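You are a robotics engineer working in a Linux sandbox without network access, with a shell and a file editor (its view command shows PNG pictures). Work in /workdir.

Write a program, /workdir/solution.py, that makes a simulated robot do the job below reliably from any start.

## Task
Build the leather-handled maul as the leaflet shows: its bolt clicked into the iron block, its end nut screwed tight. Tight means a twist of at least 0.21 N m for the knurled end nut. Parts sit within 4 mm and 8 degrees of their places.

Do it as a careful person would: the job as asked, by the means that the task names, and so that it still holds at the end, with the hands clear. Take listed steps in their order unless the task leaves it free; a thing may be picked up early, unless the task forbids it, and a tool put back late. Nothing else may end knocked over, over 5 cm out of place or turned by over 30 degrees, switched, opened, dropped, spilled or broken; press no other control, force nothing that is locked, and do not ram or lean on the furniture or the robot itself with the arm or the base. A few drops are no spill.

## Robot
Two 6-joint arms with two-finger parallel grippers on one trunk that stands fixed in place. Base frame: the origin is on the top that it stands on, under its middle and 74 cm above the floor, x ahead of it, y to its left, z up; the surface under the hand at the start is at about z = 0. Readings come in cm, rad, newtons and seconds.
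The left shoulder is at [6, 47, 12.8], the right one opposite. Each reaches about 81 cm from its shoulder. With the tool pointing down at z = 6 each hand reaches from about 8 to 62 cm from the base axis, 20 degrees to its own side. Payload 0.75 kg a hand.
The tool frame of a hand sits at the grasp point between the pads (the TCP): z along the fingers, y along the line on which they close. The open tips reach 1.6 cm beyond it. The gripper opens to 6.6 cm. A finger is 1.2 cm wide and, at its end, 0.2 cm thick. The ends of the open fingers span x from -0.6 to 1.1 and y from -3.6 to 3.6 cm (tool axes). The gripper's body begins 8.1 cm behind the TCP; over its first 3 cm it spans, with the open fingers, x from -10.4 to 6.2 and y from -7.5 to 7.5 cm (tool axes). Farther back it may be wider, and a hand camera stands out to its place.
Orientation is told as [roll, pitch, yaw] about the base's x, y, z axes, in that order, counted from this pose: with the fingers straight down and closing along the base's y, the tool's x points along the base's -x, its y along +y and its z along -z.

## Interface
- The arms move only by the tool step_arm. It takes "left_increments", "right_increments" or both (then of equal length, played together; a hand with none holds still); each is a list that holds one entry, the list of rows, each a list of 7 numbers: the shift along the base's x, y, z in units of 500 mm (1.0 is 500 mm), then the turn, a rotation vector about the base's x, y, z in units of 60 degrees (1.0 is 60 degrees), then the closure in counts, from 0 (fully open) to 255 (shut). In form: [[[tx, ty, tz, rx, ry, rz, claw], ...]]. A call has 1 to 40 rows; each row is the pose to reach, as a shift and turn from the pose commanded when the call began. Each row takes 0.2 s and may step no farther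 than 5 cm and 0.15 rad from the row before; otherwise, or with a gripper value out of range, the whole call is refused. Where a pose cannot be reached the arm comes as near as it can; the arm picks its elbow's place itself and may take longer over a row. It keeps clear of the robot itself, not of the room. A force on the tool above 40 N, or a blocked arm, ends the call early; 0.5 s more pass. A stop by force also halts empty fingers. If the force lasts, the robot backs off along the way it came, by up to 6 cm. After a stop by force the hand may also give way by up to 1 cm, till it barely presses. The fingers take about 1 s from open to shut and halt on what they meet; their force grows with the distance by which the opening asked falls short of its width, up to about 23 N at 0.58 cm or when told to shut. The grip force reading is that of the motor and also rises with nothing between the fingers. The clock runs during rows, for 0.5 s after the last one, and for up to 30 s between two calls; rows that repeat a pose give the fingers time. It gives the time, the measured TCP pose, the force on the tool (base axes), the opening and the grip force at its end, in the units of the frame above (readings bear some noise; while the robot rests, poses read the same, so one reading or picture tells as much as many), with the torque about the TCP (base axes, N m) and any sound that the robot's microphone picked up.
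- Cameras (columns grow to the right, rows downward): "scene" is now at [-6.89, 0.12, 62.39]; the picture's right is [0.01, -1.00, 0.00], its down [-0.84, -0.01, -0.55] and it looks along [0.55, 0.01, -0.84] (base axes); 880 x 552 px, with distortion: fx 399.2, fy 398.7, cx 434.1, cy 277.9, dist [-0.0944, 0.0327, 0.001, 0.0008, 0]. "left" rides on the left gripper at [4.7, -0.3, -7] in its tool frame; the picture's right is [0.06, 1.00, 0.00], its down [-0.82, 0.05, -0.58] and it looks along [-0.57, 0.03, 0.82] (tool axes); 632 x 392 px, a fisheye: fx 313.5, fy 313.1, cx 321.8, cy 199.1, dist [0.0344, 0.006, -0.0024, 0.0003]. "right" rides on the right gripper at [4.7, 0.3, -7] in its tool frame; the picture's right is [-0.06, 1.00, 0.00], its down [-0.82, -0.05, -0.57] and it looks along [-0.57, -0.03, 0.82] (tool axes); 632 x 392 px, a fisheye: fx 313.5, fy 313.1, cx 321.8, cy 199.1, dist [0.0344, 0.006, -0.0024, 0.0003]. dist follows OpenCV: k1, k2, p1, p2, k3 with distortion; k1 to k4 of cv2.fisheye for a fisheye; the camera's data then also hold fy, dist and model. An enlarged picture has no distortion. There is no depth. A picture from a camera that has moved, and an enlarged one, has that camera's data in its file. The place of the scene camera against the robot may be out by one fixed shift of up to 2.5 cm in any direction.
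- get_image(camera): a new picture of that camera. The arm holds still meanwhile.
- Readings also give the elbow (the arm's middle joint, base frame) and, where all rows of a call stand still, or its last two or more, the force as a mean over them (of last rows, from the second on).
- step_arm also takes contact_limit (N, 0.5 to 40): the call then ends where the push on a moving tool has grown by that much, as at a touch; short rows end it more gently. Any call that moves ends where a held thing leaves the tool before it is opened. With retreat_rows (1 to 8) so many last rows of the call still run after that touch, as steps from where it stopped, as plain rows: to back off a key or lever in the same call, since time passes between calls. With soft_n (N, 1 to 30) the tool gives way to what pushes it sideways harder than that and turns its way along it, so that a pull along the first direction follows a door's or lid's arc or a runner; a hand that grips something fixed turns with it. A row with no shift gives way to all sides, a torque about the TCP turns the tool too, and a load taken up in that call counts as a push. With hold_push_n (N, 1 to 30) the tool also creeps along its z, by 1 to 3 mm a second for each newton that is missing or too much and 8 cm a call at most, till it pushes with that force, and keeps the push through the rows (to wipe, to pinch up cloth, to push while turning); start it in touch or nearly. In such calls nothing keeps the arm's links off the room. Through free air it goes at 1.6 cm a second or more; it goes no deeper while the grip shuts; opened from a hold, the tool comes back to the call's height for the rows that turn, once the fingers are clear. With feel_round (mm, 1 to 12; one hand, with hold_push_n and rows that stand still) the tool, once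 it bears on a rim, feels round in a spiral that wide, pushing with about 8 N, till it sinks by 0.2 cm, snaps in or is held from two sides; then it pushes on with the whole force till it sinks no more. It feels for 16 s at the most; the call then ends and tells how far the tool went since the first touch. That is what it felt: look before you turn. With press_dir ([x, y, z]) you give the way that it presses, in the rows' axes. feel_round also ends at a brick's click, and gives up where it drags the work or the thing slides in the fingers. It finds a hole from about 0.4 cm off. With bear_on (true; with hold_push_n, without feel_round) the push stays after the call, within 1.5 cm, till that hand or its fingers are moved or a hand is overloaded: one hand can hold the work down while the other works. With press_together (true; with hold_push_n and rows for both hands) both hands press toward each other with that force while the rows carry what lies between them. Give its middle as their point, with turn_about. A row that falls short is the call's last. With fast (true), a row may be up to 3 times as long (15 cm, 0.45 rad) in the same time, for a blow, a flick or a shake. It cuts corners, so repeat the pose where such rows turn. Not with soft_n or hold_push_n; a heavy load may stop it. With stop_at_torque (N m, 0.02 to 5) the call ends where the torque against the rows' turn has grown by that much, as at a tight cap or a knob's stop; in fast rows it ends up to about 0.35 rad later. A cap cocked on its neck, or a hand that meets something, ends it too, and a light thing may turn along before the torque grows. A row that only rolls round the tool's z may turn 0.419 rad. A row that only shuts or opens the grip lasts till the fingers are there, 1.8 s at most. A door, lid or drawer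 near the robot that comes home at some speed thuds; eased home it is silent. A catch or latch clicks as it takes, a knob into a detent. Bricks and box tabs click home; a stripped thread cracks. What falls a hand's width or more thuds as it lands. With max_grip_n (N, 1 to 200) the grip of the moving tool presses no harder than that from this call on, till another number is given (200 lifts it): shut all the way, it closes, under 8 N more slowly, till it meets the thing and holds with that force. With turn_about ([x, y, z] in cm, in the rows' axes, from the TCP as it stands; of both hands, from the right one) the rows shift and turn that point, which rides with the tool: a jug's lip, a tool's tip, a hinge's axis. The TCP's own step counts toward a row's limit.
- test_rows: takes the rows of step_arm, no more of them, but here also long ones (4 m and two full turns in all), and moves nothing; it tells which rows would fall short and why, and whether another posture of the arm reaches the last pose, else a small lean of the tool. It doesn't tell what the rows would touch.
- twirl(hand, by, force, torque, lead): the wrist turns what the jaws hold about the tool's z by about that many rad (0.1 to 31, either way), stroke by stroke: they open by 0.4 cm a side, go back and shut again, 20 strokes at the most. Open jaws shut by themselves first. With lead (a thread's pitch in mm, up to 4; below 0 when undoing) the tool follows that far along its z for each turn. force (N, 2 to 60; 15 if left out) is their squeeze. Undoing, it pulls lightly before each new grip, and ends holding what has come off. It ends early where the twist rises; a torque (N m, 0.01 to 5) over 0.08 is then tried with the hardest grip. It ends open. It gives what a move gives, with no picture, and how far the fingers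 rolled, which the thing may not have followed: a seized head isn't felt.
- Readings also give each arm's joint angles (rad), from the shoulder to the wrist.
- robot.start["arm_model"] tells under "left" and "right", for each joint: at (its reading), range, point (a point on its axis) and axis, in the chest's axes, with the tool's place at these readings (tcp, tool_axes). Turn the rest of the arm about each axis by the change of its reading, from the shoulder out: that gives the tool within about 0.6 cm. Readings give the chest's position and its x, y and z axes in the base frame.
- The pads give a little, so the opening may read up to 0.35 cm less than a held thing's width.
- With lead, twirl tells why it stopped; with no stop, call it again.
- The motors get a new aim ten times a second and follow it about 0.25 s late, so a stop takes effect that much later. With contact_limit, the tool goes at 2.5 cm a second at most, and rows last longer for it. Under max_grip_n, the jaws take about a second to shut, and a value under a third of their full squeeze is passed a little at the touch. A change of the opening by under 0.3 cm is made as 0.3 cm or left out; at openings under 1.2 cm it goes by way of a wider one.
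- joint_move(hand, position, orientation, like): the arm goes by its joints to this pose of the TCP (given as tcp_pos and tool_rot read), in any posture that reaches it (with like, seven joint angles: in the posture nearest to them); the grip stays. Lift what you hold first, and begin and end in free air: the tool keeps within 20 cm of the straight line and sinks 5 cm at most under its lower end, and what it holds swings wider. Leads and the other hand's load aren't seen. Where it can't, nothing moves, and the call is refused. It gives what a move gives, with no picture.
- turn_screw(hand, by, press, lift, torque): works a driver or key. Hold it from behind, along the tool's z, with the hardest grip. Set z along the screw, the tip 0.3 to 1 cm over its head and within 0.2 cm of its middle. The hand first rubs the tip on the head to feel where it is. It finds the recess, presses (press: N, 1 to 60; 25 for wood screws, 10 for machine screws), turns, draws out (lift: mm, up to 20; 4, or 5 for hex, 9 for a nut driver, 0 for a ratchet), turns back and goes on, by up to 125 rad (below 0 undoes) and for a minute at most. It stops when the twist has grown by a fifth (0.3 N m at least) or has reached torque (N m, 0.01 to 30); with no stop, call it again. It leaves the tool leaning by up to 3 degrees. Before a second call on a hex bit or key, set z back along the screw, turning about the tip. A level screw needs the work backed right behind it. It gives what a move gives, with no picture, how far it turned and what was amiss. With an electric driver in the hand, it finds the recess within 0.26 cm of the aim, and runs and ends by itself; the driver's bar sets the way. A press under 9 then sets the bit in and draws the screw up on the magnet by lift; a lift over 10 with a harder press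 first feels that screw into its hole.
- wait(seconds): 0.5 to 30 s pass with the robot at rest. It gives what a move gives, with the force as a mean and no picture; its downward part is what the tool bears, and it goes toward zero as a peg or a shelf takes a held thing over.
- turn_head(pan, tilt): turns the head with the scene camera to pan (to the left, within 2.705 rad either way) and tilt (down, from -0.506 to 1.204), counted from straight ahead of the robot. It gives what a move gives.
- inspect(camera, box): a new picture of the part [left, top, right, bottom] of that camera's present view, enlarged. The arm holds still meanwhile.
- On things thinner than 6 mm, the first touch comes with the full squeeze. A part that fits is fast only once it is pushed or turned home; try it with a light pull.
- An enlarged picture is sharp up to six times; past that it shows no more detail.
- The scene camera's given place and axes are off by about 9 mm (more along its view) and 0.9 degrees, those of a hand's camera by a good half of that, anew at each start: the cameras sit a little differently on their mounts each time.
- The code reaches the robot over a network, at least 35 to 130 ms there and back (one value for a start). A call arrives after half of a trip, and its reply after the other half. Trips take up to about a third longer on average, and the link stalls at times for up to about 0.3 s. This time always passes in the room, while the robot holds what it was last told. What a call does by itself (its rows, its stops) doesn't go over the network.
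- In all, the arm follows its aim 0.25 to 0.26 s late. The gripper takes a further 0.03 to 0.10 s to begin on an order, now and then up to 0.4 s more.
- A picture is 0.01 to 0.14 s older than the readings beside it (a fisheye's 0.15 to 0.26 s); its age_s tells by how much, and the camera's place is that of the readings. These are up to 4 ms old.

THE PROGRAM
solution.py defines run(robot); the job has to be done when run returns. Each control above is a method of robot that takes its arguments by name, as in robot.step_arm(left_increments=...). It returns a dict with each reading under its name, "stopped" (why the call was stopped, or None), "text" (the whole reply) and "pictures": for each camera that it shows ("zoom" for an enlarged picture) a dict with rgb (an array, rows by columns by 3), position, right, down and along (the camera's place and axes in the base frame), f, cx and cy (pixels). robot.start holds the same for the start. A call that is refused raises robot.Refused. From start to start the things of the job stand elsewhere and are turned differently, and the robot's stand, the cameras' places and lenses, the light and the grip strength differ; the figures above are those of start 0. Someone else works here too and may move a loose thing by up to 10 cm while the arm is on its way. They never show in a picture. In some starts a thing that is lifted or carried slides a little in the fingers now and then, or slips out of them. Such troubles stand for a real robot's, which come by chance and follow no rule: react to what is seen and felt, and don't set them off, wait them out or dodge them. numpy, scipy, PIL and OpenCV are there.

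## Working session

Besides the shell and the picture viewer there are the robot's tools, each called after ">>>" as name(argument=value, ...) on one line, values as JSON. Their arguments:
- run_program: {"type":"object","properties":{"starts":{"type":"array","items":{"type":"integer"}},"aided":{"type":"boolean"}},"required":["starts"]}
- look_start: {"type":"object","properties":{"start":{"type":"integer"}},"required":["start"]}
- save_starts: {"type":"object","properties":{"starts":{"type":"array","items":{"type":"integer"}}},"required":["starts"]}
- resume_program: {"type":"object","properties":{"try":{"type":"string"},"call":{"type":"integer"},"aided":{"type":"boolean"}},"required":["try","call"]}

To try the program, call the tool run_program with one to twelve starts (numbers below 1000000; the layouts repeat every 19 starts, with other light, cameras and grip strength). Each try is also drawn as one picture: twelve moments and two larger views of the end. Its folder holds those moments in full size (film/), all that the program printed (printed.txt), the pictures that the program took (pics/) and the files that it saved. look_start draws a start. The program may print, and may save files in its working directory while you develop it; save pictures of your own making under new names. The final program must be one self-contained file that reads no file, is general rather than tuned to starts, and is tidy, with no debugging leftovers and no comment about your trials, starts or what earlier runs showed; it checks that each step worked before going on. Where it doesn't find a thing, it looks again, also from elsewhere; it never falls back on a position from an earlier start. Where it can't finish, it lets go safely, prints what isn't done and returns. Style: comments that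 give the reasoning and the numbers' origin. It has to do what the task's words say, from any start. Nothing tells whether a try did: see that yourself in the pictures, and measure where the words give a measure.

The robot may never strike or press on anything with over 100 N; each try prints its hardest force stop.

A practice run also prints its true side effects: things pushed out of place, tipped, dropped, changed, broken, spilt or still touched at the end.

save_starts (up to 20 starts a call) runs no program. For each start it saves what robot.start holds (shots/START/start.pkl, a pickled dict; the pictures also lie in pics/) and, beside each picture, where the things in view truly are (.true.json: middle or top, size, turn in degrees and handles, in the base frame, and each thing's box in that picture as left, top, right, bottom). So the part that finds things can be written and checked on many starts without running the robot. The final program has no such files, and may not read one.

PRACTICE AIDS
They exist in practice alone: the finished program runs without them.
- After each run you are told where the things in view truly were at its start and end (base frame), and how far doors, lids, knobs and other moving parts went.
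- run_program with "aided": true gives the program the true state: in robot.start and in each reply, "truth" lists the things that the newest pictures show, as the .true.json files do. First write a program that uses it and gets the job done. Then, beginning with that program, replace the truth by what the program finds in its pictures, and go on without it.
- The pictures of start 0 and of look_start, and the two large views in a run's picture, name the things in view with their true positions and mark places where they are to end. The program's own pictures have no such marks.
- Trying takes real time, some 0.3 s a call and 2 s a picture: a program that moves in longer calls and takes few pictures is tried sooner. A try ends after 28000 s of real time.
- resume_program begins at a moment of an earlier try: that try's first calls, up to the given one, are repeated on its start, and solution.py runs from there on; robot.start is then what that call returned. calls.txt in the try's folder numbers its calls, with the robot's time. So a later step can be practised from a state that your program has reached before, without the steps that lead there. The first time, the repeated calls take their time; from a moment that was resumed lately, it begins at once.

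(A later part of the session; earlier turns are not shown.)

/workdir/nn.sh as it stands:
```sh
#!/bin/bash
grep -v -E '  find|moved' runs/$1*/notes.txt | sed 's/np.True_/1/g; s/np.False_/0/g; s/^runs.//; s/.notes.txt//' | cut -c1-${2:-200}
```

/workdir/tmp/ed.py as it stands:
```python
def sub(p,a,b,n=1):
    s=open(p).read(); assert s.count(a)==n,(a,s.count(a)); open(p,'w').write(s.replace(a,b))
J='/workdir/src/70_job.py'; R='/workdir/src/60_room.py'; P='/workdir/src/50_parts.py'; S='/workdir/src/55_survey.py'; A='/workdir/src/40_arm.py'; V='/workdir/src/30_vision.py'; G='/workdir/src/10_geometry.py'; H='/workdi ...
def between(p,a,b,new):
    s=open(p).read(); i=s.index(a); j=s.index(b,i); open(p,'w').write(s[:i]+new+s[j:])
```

```bash
cd /workdir && ls && cat tmp/e5.py && cat tmp/e6.py && ./nn.sh 037 200 | head -120
```

```text
an1.py
an2.py
an3.py
an4.py
an5.py
an6.py
an7.py
an8.py
build.py
dev.py
exp.py
lib.py
nn.sh
ov.py
pics
runs
shapes.py
shots
solution.py
src
src_bak4
src_bak5
src_bak6
src_ctx2
start0
t1.py
t_bolt.py
t_bolt2.py
t_fall.py
t_fall2.py
t_hov.py
t_mount.py
t_nut.py
t_plan.py
t_plan2.py
t_plan3.py
t_sv.py
t_sv2.py
t_sv3.py
tmp
tools.py
vis.py
x1.py
x10.py
x2.py
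x3.py
x4.py
x5.py
x6.py
x7.py
x8.py
x9.py
xa.py
xd.py
xe.py
xf.py
xg.py
xh.py
exec(open('/workdir/tmp/ed.py').read())
sub(P,'''        the part's axis; that is where the tips' corner goes.
        """
        axes, hold = hand_axes(heading, tilt), self.kind.hold * UP
''','''        the part's axis; that is where the tips' corner goes. A hand that leans
        back is reaching toward its own foot: it pinches 20 degrees off the middle, which friction allows.
        """
        axes, hold = hand_axes(heading, tilt), self.kind.hold * UP
''')
sub(P,'''        ahead = (0.1 + 0.07 * self.kind.radius) * np.array([np.cos(heading), np.sin(heading), 0])
''','''        beyond = 0.1 + 0.07 * self.kind.radius if tilt > 0 else 0.34 * self.kind.radius
        ahead = beyond * np.array([np.cos(heading), np.sin(heading), 0])
''')
sub(J,'''        sides = (-0.8, 0.2), (0.9, 0.3), (0, 0), (0, 0.45), (2.2, 0.2), (-2.2, 0.2), (0.5, 0.7), (-0.5, 0.7)
        for aside, tilt in np.roll(sides, -(self.attempt // 3), 0):
            pose = self.camera_on(arm, thing.middle, arm.bearing(thing.place) + aside, tilt, 21, 0.5)
            if len(looks) == 4 or best and best.support > 0.55 or not self.room.allows(arm, pose, 2.5):
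                continue
''','''        sides = [(-0.8, 0.2), (0.9, 0.3), (0, 0), (0, 0.45), (2.2, 0.2), (-2.2, 0.2), (0.5, 0.7), (-0.5, 0.7),
                 (1.6, 0.1), (-1.6, 0.1)]
        for aside, tilt in np.roll(sides, -(self.attempt // 3), 0):
            poses = [self.camera_on(arm, thing.middle, arm.bearing(thing.place) + aside, tilt, distance, 0.5)
                     for distance in (21, 25)]
            pose = next((pose for pose in poses if self.room.allows(arm, pose, 2.5)), None)
            if pose is None or len(looks) == 4 or best and best.support > 0.55:
                continue
''')
sub(J,"if room < 0.4 or gaps[0] < 0.15 or own < 0.8:","if room < 0.4 or gaps[0] < 0.15 or own < 0.3:")
sub(J,'''                + 5 * max(0, 0.6 - path''','''                + 20 * (own < 0.8)  # the arm may well stop short of that
                + 5 * max(0, 0.6 - path''')
sub(J,'''        the hand leaning more there; one that is upside down has to be turned over first.
''','''        the hand leaning more there. One that is upside down has to be turned over
        first, and one at the arm's foot, which only a hand that leans back reaches, moved away.
''')
sub(J,"tilts += zip(np.radians([78, 105, 120, 135, 150]), (4, 20, 21, 22, 23))","tilts += zip(np.radians([78, -12, -6, 105, 120, 135, 150]), (4, 18, 18, 20, 21, 22, 23))")
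sub(J,'''    def make_room(self, thing):''','''    def free(self, kind, poses):
        """Those of the poses at which a part would stand with room for a finger all round."""
        return [pose for pose in poses if all(Thing(kind, pose).gap_to(other) > 1.5 for other in self.room.things)]

    def make_room(self, thing):''')
sub(J,'''                free = [pose for pose in self.vacated
                        if all(Thing(part.kind, pose).gap_to(other) > 1.5 for other in self.room.things)]
''','''                free = self.free(part.kind, self.vacated)
''')
sub(J,'''        if plan[1] > np.pi / 2:
            self.put_back(arm)
            raise Trouble('the %s lay upside down' % kind.name)
''','''        if plan[1] < 0:  # to the table between the arm's foot and the mast, where the trays don't reach
            thing.pose = self.free(kind, [frame(arm.shoulder * (1, 0.55, 0)), *self.vacated])[0]
        if not 0 < plan[1] < np.pi / 2:
            self.put_back(arm)
            raise Trouble('the %s had to be set down for a better hold' % kind.name)
''')
sub(J,"for tilt in np.radians([30, 38, 45, 55, 65, 75, 85, 95]):","for tilt in np.radians([-6, 30, 38, 45, 55, 65, 75, 85, 95]):")
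sub(J,"if not -0.5 < arm.opening - 2 * kind.radius < 0.3:  # the pads give by up to 0.35 cm","if not -0.6 < arm.opening - 2 * kind.radius < 0.3:  # the pads give by up to 0.35 cm")
exec(open('/workdir/tmp/ed.py').read())
sub(P,"0.34 * self.kind.radius","0.4 * self.kind.radius")
sub(P,"it pinches 20 degrees off the middle","it pinches 24 degrees off the middle")
sub(J,"or own < 0.3:","or own < 0:")
sub(J,'''        return Thing(thing.kind, best.pose, False) if best and best.support > 0.42 else None
''','''        # A tray's corner or a drawing on the leaflet can be borne out by up to 0.55.
        if best and best.support > 0.6:
            self.blanks.pop()
        elif not best or best.support < 0.48 or best.pose[0, 3] > self.room.clear_to:
            raise Trouble('the %s is not where it seemed to be' % thing.kind.name)
        return Thing(thing.kind, best.pose, False)
''')
sub(J,"or best and best.support > 0.55:","or best and best.support > 0.6:")
sub(J,"gives it as found, or None.","gives it as found.")
sub(J,'''                if thing is None:
                    raise Trouble('the %s is not where it seemed to be' % kind.name)
''','')
sub(J,"  # till the fingers have it","  # till a hand has it, or has seen it clearly")
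037_start55:[0] mount left 0.94 [-0.08 -0.3   0.18]
037_start55:[1] mount right 0.98 [ 0.93  0.11 -0.4 ]
037_start55:[26] survey [('iron ', 0.82, [25.9, -0.5, 0.0]), ('end p', 0.81, [16.6, 30.5, 0.4]), ('end p', 0.81, [16.3, 21.8, 0.4]), ('end n', 0.79, [20.9, -38.8, 0.4]), ('ferru', 0.79, [16.7, 15.0, 0
037_start55:[30] see iron block 0.76 [-0.46  0.27  0.16] z 0.16 lean 0.63
037_start55:[30] socket 0.97 7.98
037_start55:[32] see iron block 0.72 [-0.42 -0.61  0.41] z 0.41 lean 2.26
037_start55:[32] socket 0.98 5.59
037_start55:[34] see iron block 0.73 [0.06 0.01 0.09] z 0.1 lean 0.13
037_start55:[34] socket 0.91 5.13
037_start55:[36] see iron block 0.74 [ 0.08 -0.08 -0.08] z -0.01 lean 0.21
037_start55:[36] socket 0.99 4.92
037_start55:[38] see iron block 0.71 [0.01 0.04 0.04] z 0.0 lean 0.06
037_start55:[38] socket 0.99 4.95
037_start55:[38] offsets left [ 0.    0.    0.06  1.94  0.82 -3.36] [24.32 -0.17  0.  ]
037_start55:[41] see iron block 0.79 [0.68 1.07 0.42] z 0.42 lean 1.9
037_start55:[41] socket 0.98 5.35
037_start55:[43] see iron block 0.75 [0.01 0.07 0.13] z 0.12 lean 0.18
037_start55:[43] socket 0.97 5.55
037_start55:[45] see iron block 0.77 [-0.01  0.02 -0.04] z -0.02 lean 0.06
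037_start55:[45] socket 0.95 5.36
037_start55:[47] see iron block 0.76 [0.11 0.03 0.13] z 0.11 lean 0.27
037_start55:[47] socket 0.98 6.14
037_start55:[49] see iron block 0.75 [-0.03 -0.02 -0.06] z -0.03 lean 0.07
037_start55:[49] socket 0.99 5.41
037_start55:[49] offsets right [-0.63 -0.06  0.1   1.01  1.49  0.4 ] [24.78  0.02 -0.02]
037_start55:[52] block by head [25.87 -0.43  0.  ] 0.02
037_start55:[52] CHECKPOINT cal robot t 85.9 real 149.38
037_start55:[54] examine pommel [(18.1, 0.83, [1.0, -32.6, -0.0], 0)] None []
037_start55:[56] examine pommel [(19.1, 0.82, [1.0, -32.6, 0.0], 0)] (0.82, [1.0, -32.6, -0.0], 0) []
037_start55:[59] PLACE from [  1.04 -32.6   -0.  ] 0.35
037_start55:[61] see pommel 0.8 [-0.03  0.    0.01] z 0.01 lean 1.79
037_start55:[63] see pommel 0.78 [-0.02 -0.05  0.02] z 0.03 lean 2.48
037_start55:[64] miss [-0.05  0.08  0.02]
037_start55:[65] took pommel [ 76.   -12.03] gap 0.0 squeeze 20.0
037_start55:[65] TROUBLE the fingers missed the pommel 
037_start55:[75] survey [('iron ', 0.83, [24.8, -0.0, 0.0]), ('end p', 0.81, [15.5, 30.9, 0.4]), ('end p', 0.81, [15.5, 22.9, 0.4]), ('bolt', 0.78, [25.0, 31.1, 0.4]), ('nylon', 0.78, [25.0, 16.5, 0.4
037_start55:[77] see iron block 0.75 [ 0.04 -0.    0.07] z 0.04 lean 0.06
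037_start55:[77] socket 0.97 5.57
037_start55:[79] see iron block 0.73 [-0.07  0.02 -0.02] z 0.01 lean 0.09
037_start55:[79] socket 0.97 5.55
037_start55:[82] examine pommel [(18.0, 0.83, [0.5, -33.8, -0.0], 0)] None []
037_start55:[84] examine pommel [(18.7, 0.81, [0.6, -33.7, -0.0], 0)] (0.81, [0.6, -33.8, -0.0], 0) []
037_start55:[87] plan right pommel 4.47 -156.15 45.0
037_start55:[89] see pommel 0.69 [0.04 0.07 0.02] z 0.02 lean 0.15
037_start55:[91] see pommel 0.7 [-0.02  0.06  0.02] z 0.04 lean 0.1
037_start55:[92] miss [ 0.11 -0.03 -0.02]
037_start55:[93] took pommel [316.  45.] gap 3.82 squeeze 24.7
037_start55:[94] FETCHED True 1
037_start55:[94] PLACE 12.4 1.27 4.87
037_start55:[96] STOPPED stopped in row 12 (right hand): the held thing left the tool; the commanded pose is now the measured one
037_start55:[97] Traceback (most recent call last):
037_start55:  File "solution.py", line 2185, in run
037_start55:    try: experiment(robot)
037_start55:         ~~~~~~~~~~^^^^^^^
037_start55:  File "solution.py", line 2232, in experiment
037_start55:    job.put_back(job.holder); job.attempt = 0; job.survey(); job.lost.clear()
037_start55:    ~~~~~~~~~~~~^^^^^^^^^^^^
037_start55:  File "solution.py", line 2225, in <lambda>
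037_start55:    job.put_back = lambda a: place(job, a)
037_start55:                             ~~~~~^^^^^^^^
037_start55:  File "solution.py", line 2223, in place
037_start55:                                       ~~~~~~~~~~^^^^^^^^^^^^^^^^^^^^^^^^^^^^^^^
037_start55:  File "solution.py", line 1275, in slide
037_start55:    return self.check(arm, arm.follow(path, speed, **options))
037_start55:           ~~~~~~~~~~^^^^^^^^^^^^^^^^^^^^^^^^^^^^^^^^^^^^^^^^^
037_start55:  File "solution.py", line 1252, in check
037_start55:    raise Trouble('the %s slipped out of the fingers' % self.held.kind.name)
037_start55:<run_path>.Trouble: the pommel slipped out of the fingers
037_start55:
037_start55:[97] END real 363.49 robot 237.8
037_start58:[0] mount left 0.97 [-0.02 -0.2   0.17]
037_start58:[1] mount right 0.94 [ 0.14 -0.26  0.89]
037_start58:[26] survey [('end n', 0.86, [31.4, -41.3, 0.4]), ('iron ', 0.86, [39.2, -5.8, -0.0]), ('ferru', 0.82, [26.5, 11.3, 0.4]), ('nylon', 0.82, [35.9, 12.3, 0.4]), ('end p', 0.81, [26.7, 26.9, 
037_start58:[30] see iron block 0.8 [-1.5  -1.73  0.75] z 0.75 lean 4.61
037_start58:[30] socket 0.92 -19.17
037_start58:[32] see iron block 0.74 [ 0.   -0.02 -0.1 ] z -0.1 lean 0.85
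037_start58:[32] socket 0.98 -17.88
037_start58:[34] see iron block 0.77 [ 0.11 -0.01  0.07] z 0.09 lean 0.11
037_start58:[34] socket 0.83 -17.36
037_start58:[36] see iron block 0.75 [-0.08 -0.09 -0.06] z 0.0 lean 0.55
037_start58:[36] socket 0.99 -17.88
037_start58:[38] see iron block 0.71 [-0.03 -0.04 -0.01] z -0.05 lean 0.18
037_start58:[38] socket 0.98 -17.62
037_start58:[38] offsets left [ 0.    1.02 -0.89 -4.45  0.95 -0.11] [39.79 -6.24 -0.04]
037_start58:[41] see iron block 0.81 [-1.11 -0.67  0.16] z 0.12 lean 2.05
037_start58:[41] socket 0.94 -18.55
037_start58:[43] see iron block 0.73 [-0.07  0.13 -0.  ] z -0.0 lean 0.09
037_start58:[43] socket 0.98 -18.78
037_start58:[45] see iron block 0.77 [0.08 0.06 0.07] z 0.07 lean 0.16
037_start58:[45] socket 0.87 -18.93
037_start58:[47] see iron block 0.77 [ 0.03 -0.06  0.01] z 0.06 lean 0.09
037_start58:[47] socket 0.99 -19.09
037_start58:[49] see iron block 0.75 [-0.06  0.07 -0.02] z 0.0 lean 0.06
037_start58:[49] socket 0.98 -18.67
037_start58:[49] offsets right [-0.75 -0.14  0.31  1.87  0.41  0.99] [38.34 -7.06 -0.  ]
037_start58:[52] block by head [39.45 -5.84  0.  ] 0.02
037_start58:[52] CHECKPOINT cal robot t 86.7 real 147.28
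037_start58:[54] examine pommel [(19.6, 0.86, [9.8, -32.5, 0.0], 0)] None []
037_start58:[57] examine pommel [(16.8, 0.76, [9.9, -32.4, 0.0], 0)] (0.86, [9.8, -32.4, 0.0], 0) []
037_start58:[59] PLACE from [  9.82 -32.43   0.02] 0.18
037_start58:[61] see pommel 0.77 [-0.01 -0.05 -0.04] z -0.04 lean 1.67
037_start58:[63] see pommel 0.78 [-0.    0.05  0.01] z -0.03 lean 2.3
037_start58:[64] miss [-0.08  0.11  0.02]
037_start58:[65] took pommel [ 40.   -12.03] gap 0.0 squeeze 25.7
037_start58:[65] TROUBLE the fingers missed the pommel 
037_start58:[66] STOPPED stopped in row 1 (right hand): the force on the tool passed its limit at 55 N (the readings are from after the stop); the commanded pose is now the measured one
037_start58:[74] survey [('end n', 0.86, [30.3, -42.6, 0.4]), ('iron ', 0.86, [38.1, -7.1, 0.0]), ('ferru', 0.83, [25.4, 10.0, 0.4]), ('nylon', 0.81, [34.8, 11.0, 0.4]), ('end p', 0.8, [25.5, 25.6, 0.
037_start58:[76] see iron block 0.82 [ 0.06 -0.05  0.01] z 0.01 lean 0.05
037_start58:[76] socket 0.95 -18.68
037_start58:[78] see iron block 0.73 [-0.04  0.02 -0.02] z -0.02 lean 0.04
037_start58:[78] socket 0.98 -19.03
037_start58:[81] examine pommel [(19.8, 0.85, [8.7, -33.1, 0.0], 0)] None []
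037_start58:[84] examine pommel [(17.8, 0.79, [8.7, -33.2, 0.0], 0)] (0.85, [8.7, -33.2, 0.0], 0) []
037_start58:[86] plan right pommel 5.47 -155.05 45.0
037_start58:[88] see pommel 0.73 [0.01 0.08 0.  ] z 0.0 lean 0.1
037_start58:[90] see pommel 0.71 [-0.04 -0.01 -0.01] z -0.01 lean 0.16
037_start58:[91] miss [-0.03  0.03  0.03]
037_start58:[92] took pommel [284.  45.] gap 3.89 squeeze 32.8
037_start58:[93] FETCHED True 1
037_start58:[93] PLACE 12.6 1.38 5.16
```

```bash
cd /workdir && wc -l src/* && diff -r src_bak6 src | head -700
```

```text
    14 src/00_head.py
    91 src/10_geometry.py
   120 src/20_shapes.py
   195 src/30_vision.py
   286 src/40_arm.py
   180 src/50_parts.py
   165 src/55_survey.py
   159 src/60_room.py
   890 src/70_job.py
     9 src/80_run.py
    81 src/90_dev.py
  2190 total
diff -r src_bak6/10_geometry.py src/10_geometry.py
0a1
> from contextlib import suppress
diff -r src_bak6/40_arm.py src/40_arm.py
258c258
<     def grip(self, opening):
---
>     def grip(self, opening, **options):
260c260
<         return self.send([self.command] * 2)
---
>         return self.send([self.command] * 2, **options)
diff -r src_bak6/50_parts.py src/50_parts.py
47c47,48
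<     def __init__(self, name, shape, colour, face, hold, tilts, reversible=False, radius=None, height=None, bare=None):
---
>     def __init__(self, name, shape, colour, face, hold, tilts, reversible=False,
>                  radius=None, height=None, bare=None, in_hand=None):
52a54
>         self.in_hand = [shape] if in_hand is None else in_hand  # what the hand's camera sees of it, from below up
66c68
<             radius=BOLT_RADIUS, height=BOLT_LENGTH, bare=BOLT_FOOT)
---
>             radius=BOLT_RADIUS, height=BOLT_LENGTH, bare=BOLT_FOOT, in_hand=[HEAD, shaft(HEAD_HEIGHT, 7)])
128c130,131
<         the part's axis; that is where the tips' corner goes.
---
>         the part's axis; that is where the tips' corner goes. A hand that leans
>         back is reaching toward its own foot: it pinches 24 degrees off the middle, which friction allows.
133c136,137
<         ahead = (0.1 + 0.07 * self.kind.radius) * np.array([np.cos(heading), np.sin(heading), 0])
---
>         beyond = 0.1 + 0.07 * self.kind.radius if tilt > 0 else 0.4 * self.kind.radius
>         ahead = beyond * np.array([np.cos(heading), np.sin(heading), 0])
diff -r src_bak6/70_job.py src/70_job.py
187c187
<         """Looks from above for a part that may lie any way; gives it as found, or None."""
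---
>         """Looks from above for a part that may lie any way; gives it as found."""
193c193,194
<         sides = (-0.8, 0.2), (0.9, 0.3), (0, 0), (0, 0.45), (2.2, 0.2), (-2.2, 0.2), (0.5, 0.7), (-0.5, 0.7)
---
>         sides = [(-0.8, 0.2), (0.9, 0.3), (0, 0), (0, 0.45), (2.2, 0.2), (-2.2, 0.2), (0.5, 0.7), (-0.5, 0.7),
>                  (1.6, 0.1), (-1.6, 0.1)]
195,196c196,199
<             pose = self.camera_on(arm, thing.middle, arm.bearing(thing.place) + aside, tilt, 21, 0.5)
<             if len(looks) == 4 or best and best.support > 0.55 or not self.room.allows(arm, pose, 2.5):
---
>             poses = [self.camera_on(arm, thing.middle, arm.bearing(thing.place) + aside, tilt, distance, 0.5)
>                      for distance in (21, 25)]
>             pose = next((pose for pose in poses if self.room.allows(arm, pose, 2.5)), None)
>             if pose is None or len(looks) == 4 or best and best.support > 0.6:
204c207,212
<         return Thing(thing.kind, best.pose, False) if best and best.support > 0.42 else None
---
>         found = best and Thing(thing.kind, best.pose, False)
>         if found and best.support > 0.6:  # a tray's corner or a drawing on the leaflet gets up to 0.55
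>             self.blanks.pop()
>         elif not found or best.support < 0.48 or found.middle[0] > self.room.clear_to:
>             raise Trouble('the %s is not where it seemed to be' % thing.kind.name)
>         return found
245a254,262
>     def block_by_head(self, spot):
>         """Where the head sees the block, with the hands out of its way."""
>         for arm in self.arms.values():
>             self.park(arm)
>         for _, thing in things_in(self.head_view(spot), self.maul):
>             if thing.kind is BLOCK:
>                 return thing.place
>         raise Trouble('the iron block is not to be seen')
> 
247c264
<         """Finds where each hand truly is, and by how much the head is out."""
---
>         """Finds where each hand truly is, and by how much the head is out; for that the block has to stay put."""
249c266,268
<         by_head = self.maul.place - self.head_error
---
>         spot = tuple(self.maul.place[:2])
>         by_head = self.block_by_head(spot)
>         self.maul.place[:] = by_head
255c274,278
<         change = (self.maul.place - by_head) * (1, 1, 0) - self.head_error
---
>         shift = np.linalg.norm(self.block_by_head(spot) - by_head)
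>         note('block by head', by_head, shift)
>         if shift > 0.5:  # two looks from the head agree within 2 mm
>             raise Trouble('the block has been moved')
>         change = (self.maul.place - by_head) * (1, 1, 0)
274c297
<         if room < 0.4 or gaps[0] < 0.15 or own < 0.8:
---
>         if room < 0.4 or gaps[0] < 0.15 or own < 0:
277a301
>                 + 20 * (own < 0.8)  # the arm may well stop short of that
286c310,311
<         the hand leaning more there; one that is upside down has to be turned over first.
---
>         the hand leaning more there. One that is upside down has to be turned over
>         first, and one at the arm's foot, which only a hand that leans back reaches, moved away.
293c318
<             tilts += zip(np.radians([78, 105, 120, 135, 150]), (4, 20, 21, 22, 23))
---
>             tilts += zip(np.radians([78, -12, -6, 105, 120, 135, 150]), (4, 18, 18, 20, 21, 22, 23))
326c351
<             self.blanks.append((kind, thing.middle))  # till the fingers have it
---
>             self.blanks.append((kind, thing.middle))  # till a hand has it, or has seen it clearly
330,331d354
<                 if thing is None:
<                     raise Trouble('the %s is not where it seemed to be' % kind.name)
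349a373,376
>     def free(self, kind, poses):
>         """Those of the poses at which a part would stand with room for a finger all round."""
>         return [pose for pose in poses if all(Thing(kind, pose).gap_to(other) > 1.5 for other in self.room.things)]
> 
354,355c381
<                 free = [pose for pose in self.vacated
<                         if all(Thing(part.kind, pose).gap_to(other) > 1.5 for other in self.room.things)]
---
>                 free = self.free(part.kind, self.vacated)
387c413
<         if not -0.5 < arm.opening - 2 * kind.radius < 0.3:  # the pads give by up to 0.35 cm
---
>         if not -0.6 < arm.opening - 2 * kind.radius < 0.3:  # the pads give by up to 0.35 cm
397,398c423,426
<         self.slide(arm, moved(arm.pose, 7 * UP), 1.0)
<         if plan[1] > np.pi / 2:
---
>         self.lift(arm)
>         if plan[1] < 0:  # to the table between the arm's foot and the mast, where the trays don't reach
>             thing.pose = self.free(kind, [frame(arm.shoulder * (1, 0.55, 0)), *self.vacated])[0]
>         if not 0 < plan[1] < np.pi / 2:
400c428,465
<             raise Trouble('the %s lay upside down' % kind.name)
---
>             raise Trouble('the %s had to be set down for a better hold' % kind.name)
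> 
>     def lift(self, arm):
>         """Lifts the held part. A tall one may slide far down and yet stay in the fingers.
>         The hand then goes back with its grip eased, so that the part's stand pushes it up again."""
>         grasp, in_hand = arm.pose, self.in_hand
>         self.slide(arm, moved(grasp, 7 * UP), 1.0)
>         for _ in range(2):
>             if self.held.kind.height < 3 or self.find_in_hand(arm):
>                 return
>             print('The %s has slid in the fingers.' % self.held.kind.name)
>             self.in_hand = in_hand
>             try:
>                 self.slide(arm, grasp, 0.6, touching=True, max_grip_n=5)  # enough for the 300 g of the core
>             finally:
>                 arm.grip(0, max_grip_n=200)
>             note('pushed back', difference(grasp, arm.pose)[:3], self.robot.last[arm.side + '_wrist_force'], self.robot.last[arm.side + '_finger_force'])
>             self.slide(arm, moved(grasp, 7 * UP), 1.0)
> 
>     def find_in_hand(self, arm):
>         """Finds the held thing anew, and tells whether that is sure. It may have slid by up to 1 cm,
>         or swung about the line between the fingertips."""
>         kind, pose, fits = self.held.kind, arm.pose @ self.in_hand, []
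>         view = arm.look(apply(pose, [0 * UP, min(kind.height, 5) * UP]), 1.2 + max(kind.radius, 1))
>         for swing in (0, -0.1, 0.1, -0.22, 0.22, -0.38, 0.38):
>             swung = moved(pose, turn=swing * arm.pose[:3, 1], about=apply(arm.pose, TIP_CORNER))
>             fits += [find(view, Group(*kind.in_hand), swung @ frame(axes=rotation(yaw * UP)),
>                           [0.6] * 3 + [0.06, 0.06, 0.2], 0.9, 0.9, arm.fingers(0.08), (12, 6, 3, 2.5))
>                      for yaw in np.arange(4 if kind is BOLT else 1) * np.pi / 12]
>             fit = max(fits, key=lambda fit: fit.support)
>             if fit.support > 0.6:
>                 break
>         # The bolt's shank fits anywhere along its length, so it is the head that counts.
>         support = Fit(view, kind.in_hand[0], fit.pose, [0.03] * 3 + [0.01] * 3, arm.fingers(0.08), [2.5]).support
>         note('in hand', fit.support, support, len(fits), difference(pose, fit.pose)[:3], np.degrees(difference(pose, fit.pose)[3:]))
>         if support > (0.45 if kind is BOLT else 0.35):
>             self.in_hand = np.linalg.inv(arm.pose) @ fit.pose
>         return support > 0.57
408c473
<         for tilt in np.radians([30, 38, 45, 55, 65, 75, 85, 95]):
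---
>         for tilt in np.radians([-6, 30, 38, 45, 55, 65, 75, 85, 95]):
422c487,488
<         self.slide(arm, pose, 1.0, touching=True)
---
>         with suppress(Trouble):  # a part that has slid in the fingers lands early, and is let go there
>             self.slide(arm, pose, 1.0, touching=True, contact_limit=20)
484,500c550
<     def find_in_hand(self, arm, shapes, yaws=(0,)):
<         """Finds the held thing anew: it may have slid, or swung about the line between the fingertips."""
<         pose = arm.pose @ self.in_hand
<         view = arm.look(apply(pose, [0 * UP, min(self.held.kind.height, 5) * UP]), 1.2 + max(self.held.kind.radius, 1))
<         fits = []
<         for swing in (0, -0.1, 0.1, -0.22, 0.22, -0.38, 0.38):
<             swung = moved(pose, turn=swing * arm.pose[:3, 1], about=apply(arm.pose, TIP_CORNER))
<             fits += [find(view, Group(*shapes), swung @ frame(axes=rotation(yaw * UP)), [0.6] * 3 + [0.06, 0.06, 0.2],
<                           0.9, 0.9, arm.fingers(0.08), (12, 6, 3, 2.5)) for yaw in yaws]
<             fit = max(fits, key=lambda fit: fit.support)
<             if fit.support > 0.6:
<                 break
<         note('in hand', fit.support, len(fits), difference(pose, fit.pose)[:3], np.degrees(difference(pose, fit.pose)[3:]))
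<         if fit.support > 0.35:
<             self.in_hand = np.linalg.inv(arm.pose) @ fit.pose
< 
<     def sight(self, arm, held, fixed, level, reach):
---
>     def sight(self, arm, fixed, level, reach):
517c567
<             for k, shapes in enumerate((held, fixed)):
---
>             for k, shapes in enumerate((self.held.kind.in_hand, fixed)):
554c604
<     def enter(self, arm, held, fixed, level, depth, play, nudges, keyed=False):
---
>     def enter(self, arm, fixed, level, depth, play, nudges, keyed=False):
563c613
<                 relative = self.sight(arm, held, fixed, level, reach)
---
>                 relative = self.sight(arm, fixed, level, reach)
568c618
<                     self.find_in_hand(arm, held)
---
>                     self.find_in_hand(arm)
579c629
<                 relative = self.sight(arm, held, fixed, level, 0.4)
---
>                 relative = self.sight(arm, fixed, level, 0.4)
591d640
<         held = [HEAD, shaft(HEAD_HEIGHT, 7)]
593c642,644
<         self.find_in_hand(arm, held, np.arange(4) * np.pi / 12)
---
>         if not self.find_in_hand(arm) and self.attempt > 1:
>             self.put_back(arm)
>             raise Trouble('the bolt has shifted in the fingers')
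598c649
<         self.enter(arm, held, fixed, BOSS_TOP, 0.8, 0.07, (2, 3, 4, 4), keyed=True)
---
>         self.enter(arm, fixed, BOSS_TOP, 0.8, 0.07, (2, 3, 4, 4), keyed=True)
614d664
<         shapes = [self.held.kind.shape]
616c666
<         self.find_in_hand(arm, shapes)
---
>         self.find_in_hand(arm)
618c668
<         self.enter(arm, shapes, self.maul.post(BOLT_TOP), BOLT_TOP, depth, play, (0, 0.7, 1))  # 3 N would tip the block
---
>         self.enter(arm, self.maul.post(BOLT_TOP), BOLT_TOP, depth, play, (0, 0.7, 1))  # 3 N would tip the block
627c677
<             self.enter(arm, [kind.shape], [CORE.shape.raised(-CORE.height)], foot + CORE.height, 1.0, 0.1, (0, 1, 2))
---
>             self.enter(arm, [CORE.shape.raised(-CORE.height)], foot + CORE.height, 1.0, 0.1, (0, 1, 2))
```

```bash
cd /workdir && ./nn.sh 037 220 | grep -E "took|TROUBLE|STOPPED|miss|plan |FETCHED|PLACE|examine|END" | cut -c1-200; cat xh.py
```

```text
037_start55:[54] examine pommel [(18.1, 0.83, [1.0, -32.6, -0.0], 0)] None []
037_start55:[56] examine pommel [(19.1, 0.82, [1.0, -32.6, 0.0], 0)] (0.82, [1.0, -32.6, -0.0], 0) []
037_start55:[59] PLACE from [  1.04 -32.6   -0.  ] 0.35
037_start55:[64] miss [-0.05  0.08  0.02]
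037_start55:[65] took pommel [ 76.   -12.03] gap 0.0 squeeze 20.0
037_start55:[65] TROUBLE the fingers missed the pommel 
037_start55:[82] examine pommel [(18.0, 0.83, [0.5, -33.8, -0.0], 0)] None []
037_start55:[84] examine pommel [(18.7, 0.81, [0.6, -33.7, -0.0], 0)] (0.81, [0.6, -33.8, -0.0], 0) []
037_start55:[87] plan right pommel 4.47 -156.15 45.0
037_start55:[92] miss [ 0.11 -0.03 -0.02]
037_start55:[93] took pommel [316.  45.] gap 3.82 squeeze 24.7
037_start55:[94] FETCHED True 1
037_start55:[94] PLACE 12.4 1.27 4.87
037_start55:[96] STOPPED stopped in row 12 (right hand): the held thing left the tool; the commanded pose is now the measured one
037_start55:[97] END real 363.49 robot 237.8
037_start58:[54] examine pommel [(19.6, 0.86, [9.8, -32.5, 0.0], 0)] None []
037_start58:[57] examine pommel [(16.8, 0.76, [9.9, -32.4, 0.0], 0)] (0.86, [9.8, -32.4, 0.0], 0) []
037_start58:[59] PLACE from [  9.82 -32.43   0.02] 0.18
037_start58:[64] miss [-0.08  0.11  0.02]
037_start58:[65] took pommel [ 40.   -12.03] gap 0.0 squeeze 25.7
037_start58:[65] TROUBLE the fingers missed the pommel 
037_start58:[66] STOPPED stopped in row 1 (right hand): the force on the tool passed its limit at 55 N (the readings are from after the stop); the commanded pose is now the measured one
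037_start58:[81] examine pommel [(19.8, 0.85, [8.7, -33.1, 0.0], 0)] None []
037_start58:[84] examine pommel [(17.8, 0.79, [8.7, -33.2, 0.0], 0)] (0.85, [8.7, -33.2, 0.0], 0) []
037_start58:[86] plan right pommel 5.47 -155.05 45.0
037_start58:[91] miss [-0.03  0.03  0.03]
037_start58:[92] took pommel [284.  45.] gap 3.89 squeeze 32.8
037_start58:[93] FETCHED True 1
037_start58:[93] PLACE 12.6 1.38 5.16
037_start58:[105] examine pommel [(18.5, 0.82, [8.3, -34.5, 0.0], 0)] None []
037_start58:[108] examine pommel [(17.3, 0.77, [8.3, -34.4, 0.0], 0)] (0.82, [8.3, -34.4, 0.0], 0) []
037_start58:[110] PLACE from [  8.29 -34.44   0.  ] 3.22
037_start58:[112] TROUBLE the pommel is not where it was 
037_start58:[126] examine pommel [(18.8, 0.82, [14.8, -31.0, -0.0], 0)] None []
037_start58:[128] examine pommel [(18.3, 0.79, [14.7, -31.1, -0.1], 0)] (0.82, [14.7, -31.1, -0.1], 0) []
037_start58:[130] plan right pommel 0.78 -109.24 45.0
037_start58:[135] miss [-0.09 -0.02 -0.2 ]
037_start58:[136] took pommel [312.  45.] gap 3.89 squeeze 32.8
037_start58:[137] FETCHED True 1
037_start58:[137] PLACE 11.6 0.81 26.86
037_start58:[147] END real 550.84 robot 396.3
037_start82:[54] examine pommel [(18.7, 0.81, [20.6, -41.6, 0.2], 0)] None []
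037_start82:[56] examine pommel [(19.4, 0.87, [20.7, -41.4, 0.3], 1)] (0.87, [20.6, -41.5, 0.3], 1) []
037_start82:[58] PLACE from [ 20.63 -41.53   0.34] 0.42
037_start82:[63] miss [ 0.06 -0.07  0.02]
037_start82:[64] took pommel [340.   -12.03] gap 0.0 squeeze 25.3
037_start82:[64] TROUBLE the fingers missed the pommel 
037_start82:[78] examine pommel [(18.6, 0.8, [19.6, -41.2, 0.2], 0)] None []
037_start82:[80] examine pommel [(19.4, 0.87, [19.8, -41.0, 0.4], 1)] (0.87, [19.7, -41.1, 0.3], 1) []
037_start82:[82] plan right pommel 3.6 -143.35 45.0
037_start82:[87] miss [ 0.16 -0.   -0.04]
037_start82:[88] took pommel [240.  45.] gap 3.89 squeeze 33.0
037_start82:[89] FETCHED True 1
037_start82:[89] PLACE 11.8 1.68 5.22
037_start82:[102] examine pommel [(12.6, 0.68, [4.8, -35.0, -0.2], 0)] None []
037_start82:[104] examine pommel [(19.8, 0.84, [4.7, -35.1, -0.1], 0)] (0.84, [4.8, -35.1, -0.1], 0) []
037_start82:[107] PLACE from [  4.78 -35.05  -0.11] 3.89
037_start82:[112] miss [ 0.07 -0.07 -0.11]
037_start82:[113] took pommel [ 72.   -12.03] gap 0.0 squeeze 25.7
037_start82:[113] TROUBLE the fingers missed the pommel 
037_start82:[127] examine pommel [(11.4, 0.65, [4.4, -36.2, -0.1], 0)] None []
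037_start82:[129] examine pommel [(19.3, 0.83, [4.4, -36.4, -0.1], 0)] (0.83, [4.5, -36.3, -0.1], 0) []
037_start82:[132] plan right pommel 22.13 -6.17 -12.0
037_start82:[137] miss [-0.13  0.07 -0.04]
037_start82:[138] took pommel [ 92. -12.] gap 0.0 squeeze 24.9
037_start82:[138] TROUBLE the fingers missed the pommel 
037_start82:[154] examine pommel [(4.8, 0.43, [4.4, -37.5, -0.1], 0)] None []
037_start82:[156] examine pommel [(18.2, 0.8, [4.4, -37.6, -0.1], 0)] (0.8, [4.4, -37.6, -0.1], 0) []
037_start82:[159] plan right pommel 44.23 0.52 -12.0
037_start82:[164] TROUBLE the right arm fell short 
037_start82:[181] examine pommel [(4.8, 0.43, [4.3, -37.4, -0.2], 0)] None []
037_start82:[183] examine pommel [(18.0, 0.79, [4.4, -37.6, -0.1], 0)] (0.79, [4.4, -37.5, -0.1], 0) []
037_start82:[186] plan right pommel 45.18 0.31 -12.0
037_start82:[191] TROUBLE the right arm fell short 
037_start82:[208] examine pommel [(4.2, 0.42, [4.3, -37.4, -0.1], 0)] None []
037_start82:[210] examine pommel [(18.1, 0.8, [4.4, -37.6, -0.1], 0)] (0.8, [4.4, -37.5, -0.1], 0) []
037_start82:[213] plan right pommel inf -99.69 45.0
037_start82:[215] plan left pommel inf 91.09 45.0
037_start82:[215] TROUBLE no pommel can be reached 
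037_start82:[228] examine pommel [(5.2, 0.44, [4.3, -37.4, -0.2], 0)] None []
037_start82:[230] examine pommel [(18.1, 0.8, [4.4, -37.6, -0.1], 0)] (0.8, [4.4, -37.5, -0.1], 0) []
037_start82:[233] plan right pommel inf -99.64 45.0
037_start82:[235] plan left pommel inf 91.09 45.0
037_start82:[235] TROUBLE no pommel can be reached 
037_start82:[249] examine pommel [(18.2, 0.79, [4.4, -37.6, -0.1], 0)] None []
037_start82:[252] examine pommel [(17.1, 0.75, [4.4, -37.7, -0.2], 0)] (0.79, [4.4, -37.6, -0.1], 0) []
037_start82:[254] plan right pommel inf -99.65 45.0
037_start82:[256] plan left pommel inf 91.07 45.0
037_start82:[256] TROUBLE no pommel can be reached 
037_start82:[270] examine pommel [(18.0, 0.79, [4.4, -37.6, -0.1], 0)] None []
037_start82:[273] examine pommel [(17.5, 0.77, [4.4, -37.6, -0.1], 0)] (0.79, [4.4, -37.6, -0.1], 0) []
037_start82:[275] plan right pommel inf -99.68 45.0
037_start82:[277] plan left pommel inf 91.08 45.0
037_start82:[277] TROUBLE no pommel can be reached 
037_start82:[277] FETCHED False 7
037_start82:[278] END real 1198.36 robot 887.0
037_start85:[54] examine pommel [(19.4, 0.83, [22.3, -26.4, 0.4], 0)] None []
037_start85:[56] examine pommel [(20.4, 0.9, [22.2, -26.6, 0.3], 0)] (0.9, [22.2, -26.5, 0.4], 0) []
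037_start85:[58] PLACE from [ 22.22 -26.48   0.35] 0.28
037_start85:[63] miss [ 0.06 -0.04 -0.03]
037_start85:[64] took pommel [ 64.   -12.03] gap 3.13 squeeze 20.3
037_start85:[64] TROUBLE the fingers missed the pommel 
037_start85:[81] examine pommel [(19.4, 0.83, [21.9, -26.4, 0.4], 0)] None []
037_start85:[83] examine pommel [(20.5, 0.9, [21.9, -26.7, 0.3], 0)] (0.9, [21.9, -26.5, 0.4], 0) []
037_start85:[85] plan right pommel 0.61 -28.1 45.0
037_start85:[90] miss [ 0.02 -0.15 -0.11]
037_start85:[91] took pommel [24. 45.] gap 3.94 squeeze 20.1
037_start85:[92] FETCHED True 1
037_start85:[92] PLACE 13.2 1.95 5.27
037_start85:[109] examine pommel [(17.8, 0.81, [1.0, -33.9, 0.1], 1)] None []
037_start85:[112] examine pommel [(20.1, 0.85, [0.8, -33.7, 0.2], 1)] (0.85, [0.9, -33.8, 0.1], 1) []
037_start85:[114] PLACE from [  0.92 -33.83   0.13] 1.71
037_start85:[119] miss [ 0.   -0.03 -0.05]
037_start85:[120] took pommel [128.   -12.03] gap 0.0 squeeze 14.1
037_start85:[120] TROUBLE the fingers missed the pommel 
037_start85:[121] STOPPED stopped in row 1 (right hand): the force on the tool passed its limit at 46 N (the readings are from after the stop); the commanded pose is now the measured one
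037_start85:[139] examine pommel [(16.5, 0.77, [2.1, -34.7, 0.1], 1)] None []
037_start85:[142] examine pommel [(18.9, 0.82, [1.9, -34.5, 0.2], 1)] (0.82, [2.0, -34.6, 0.1], 1) []
037_start85:[144] plan right pommel 20.73 -15.78 -12.0
037_start85:[149] miss [-0.01  0.04 -0.03]
037_start85:[150] took pommel [ 92. -12.] gap 0.0 squeeze 16.1
037_start85:[150] TROUBLE the fingers missed the pommel 
037_start85:[168] examine pommel [(18.0, 0.8, [2.4, -35.9, 0.1], 1)] None []
037_start85:[171] examine pommel [(19.9, 0.83, [2.3, -35.9, 0.1], 1)] (0.83, [2.4, -35.9, 0.1], 1) []
037_start85:[173] plan right pommel 22.92 -7.97 -12.0
037_start85:[178] miss [-0.08 -0.06 -0.08]
037_start85:[179] took pommel [100. -12.] gap 0.0 squeeze 15.7
037_start85:[179] TROUBLE the fingers missed the pommel 
037_start85:[197] examine pommel [(17.1, 0.77, [2.5, -37.2, 0.1], 1)] None []
037_start85:[200] examine pommel [(18.4, 0.79, [2.4, -37.1, 0.1], 1)] (0.79, [2.4, -37.2, 0.1], 1) []
037_start85:[202] plan right pommel inf -109.86 45.0
037_start85:[204] plan left pommel inf 92.44 45.0
037_start85:[204] TROUBLE no pommel can be reached 
037_start85:[219] examine pommel [(17.1, 0.77, [2.5, -37.3, 0.1], 1)] None []
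037_start85:[222] examine pommel [(18.5, 0.79, [2.4, -37.2, 0.1], 1)] (0.79, [2.5, -37.2, 0.1], 1) []
037_start85:[224] plan right pommel inf -109.84 45.0
037_start85:[226] plan left pommel inf 92.42 45.0
037_start85:[226] TROUBLE no pommel can be reached 
037_start85:[241] examine pommel [(17.0, 0.77, [2.5, -37.2, 0.1], 1)] None []
037_start85:[244] examine pommel [(18.7, 0.8, [2.3, -37.1, 0.2], 1)] (0.8, [2.4, -37.2, 0.1], 1) []
037_start85:[246] plan right pommel inf -109.8 45.0
037_start85:[248] plan left pommel inf 92.43 45.0
037_start85:[248] TROUBLE no pommel can be reached 
037_start85:[263] examine pommel [(17.1, 0.77, [2.5, -37.3, 0.1], 1)] None []
037_start85:[266] examine pommel [(18.4, 0.79, [2.3, -37.1, 0.2], 1)] (0.79, [2.4, -37.2, 0.1], 1) []
037_start85:[268] plan right pommel inf -109.98 45.0
037_start85:[270] plan left pommel inf 92.45 45.0
037_start85:[270] TROUBLE no pommel can be reached 
037_start85:[285] examine pommel [(17.1, 0.77, [2.5, -37.3, 0.1], 1)] None []
037_start85:[288] examine pommel [(18.5, 0.79, [2.4, -37.1, 0.2], 1)] (0.79, [2.4, -37.2, 0.1], 1) []
037_start85:[290] plan right pommel inf -109.92 45.0
037_start85:[292] plan left pommel inf 92.44 45.0
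037_start85:[292] TROUBLE no pommel can be reached 
037_start85:[292] FETCHED False 7
037_start85:[293] END real 1261.5 robot 950.5
def experiment(robot):
    if robot.start['time'] > 100:
        job = restore(robot, *CK); CALLS[0] = RES
        robot.start = dict(robot.start, pictures=robot.get_image(camera='scene')['pictures'])
        for arm in job.arms.values():
            arm.read(robot.start); arm.lose_command(); arm.claw = closure(arm.opening)
        while job.to_do[0] is not POMMEL:
            kind = job.to_do.pop(0); job.maul.add(kind)
            job.room.things.remove(next(t for t in job.room.things if t.kind is kind))
        job.watcher = None; job.lost[POMMEL] = np.array([12.6, -34.1, 0.7])
        first = [1]
        def step():
            if first: first.pop(); raise Trouble('MOVED')
            job.fit_next()
        job.persist(step, job.recover); job.persist(job.put_away, job.get_clear)
        return
    job = Job(robot); rng = np.random.default_rng(int(abs(robot.start['left_tcp_pos'][0]) * 1000))
    job.persist(job.wake, job.get_clear); job.persist(job.prepare, job.recover)
    job.to_do.remove(POMMEL); job.to_do.insert(0, POMMEL)
    arm = job.arms['right']
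    for rep in range(2):
        job.blanks.append(0); old = next(t for t in job.room.things if t.kind is POMMEL); thing = job.examine(old); job.room.things[job.room.things.index(old)] = thing; job.blanks = []
        job.watch(job.arms['left'])
        def best(thing):
            return min((job.awkwardness(arm, thing.grasp(h, -.21), thing), h) for h in np.radians(np.arange(0, 360, 4)))
        c, h = best(thing); note('PLACE from', thing.place, c)
        def place(self, arm_):
            b = rng.uniform(0.6, 2.0); out = np.array([np.cos(b), np.sin(b), 0])
            for d in np.arange(10, 14, .2):
                t = Thing(POMMEL, frame(arm.shoulder * (1, 1, 0) + d * out), False); c, h = best(t)
                if c < (40 if rep else 12): break
            pose = t.grasp(h, -.21); note('PLACE', d, b, c)
            self.go(arm, moved(pose, 7 * UP)); self.slide(arm, pose, 1.0, touching=True); self.let_go(arm); self.slide(arm, moved(arm.pose, -6 * pose[:3, 2]))
            del self.put_back
        job.put_back = lambda a: place(job, a)
        first = [1]
        def step():
            if first: first.pop(); job.take(arm, thing, (h, -.21))
            job.fetch(POMMEL)
        ok = job.persist(step, job.recover); print('fetched', ok, job.attempt); note('FETCHED', ok, job.attempt)
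        if not ok: break
        job.put_back(job.holder); job.attempt = 0; job.survey(); job.lost.clear()
    job.persist(job.put_away, job.get_clear)
RES = 416
```

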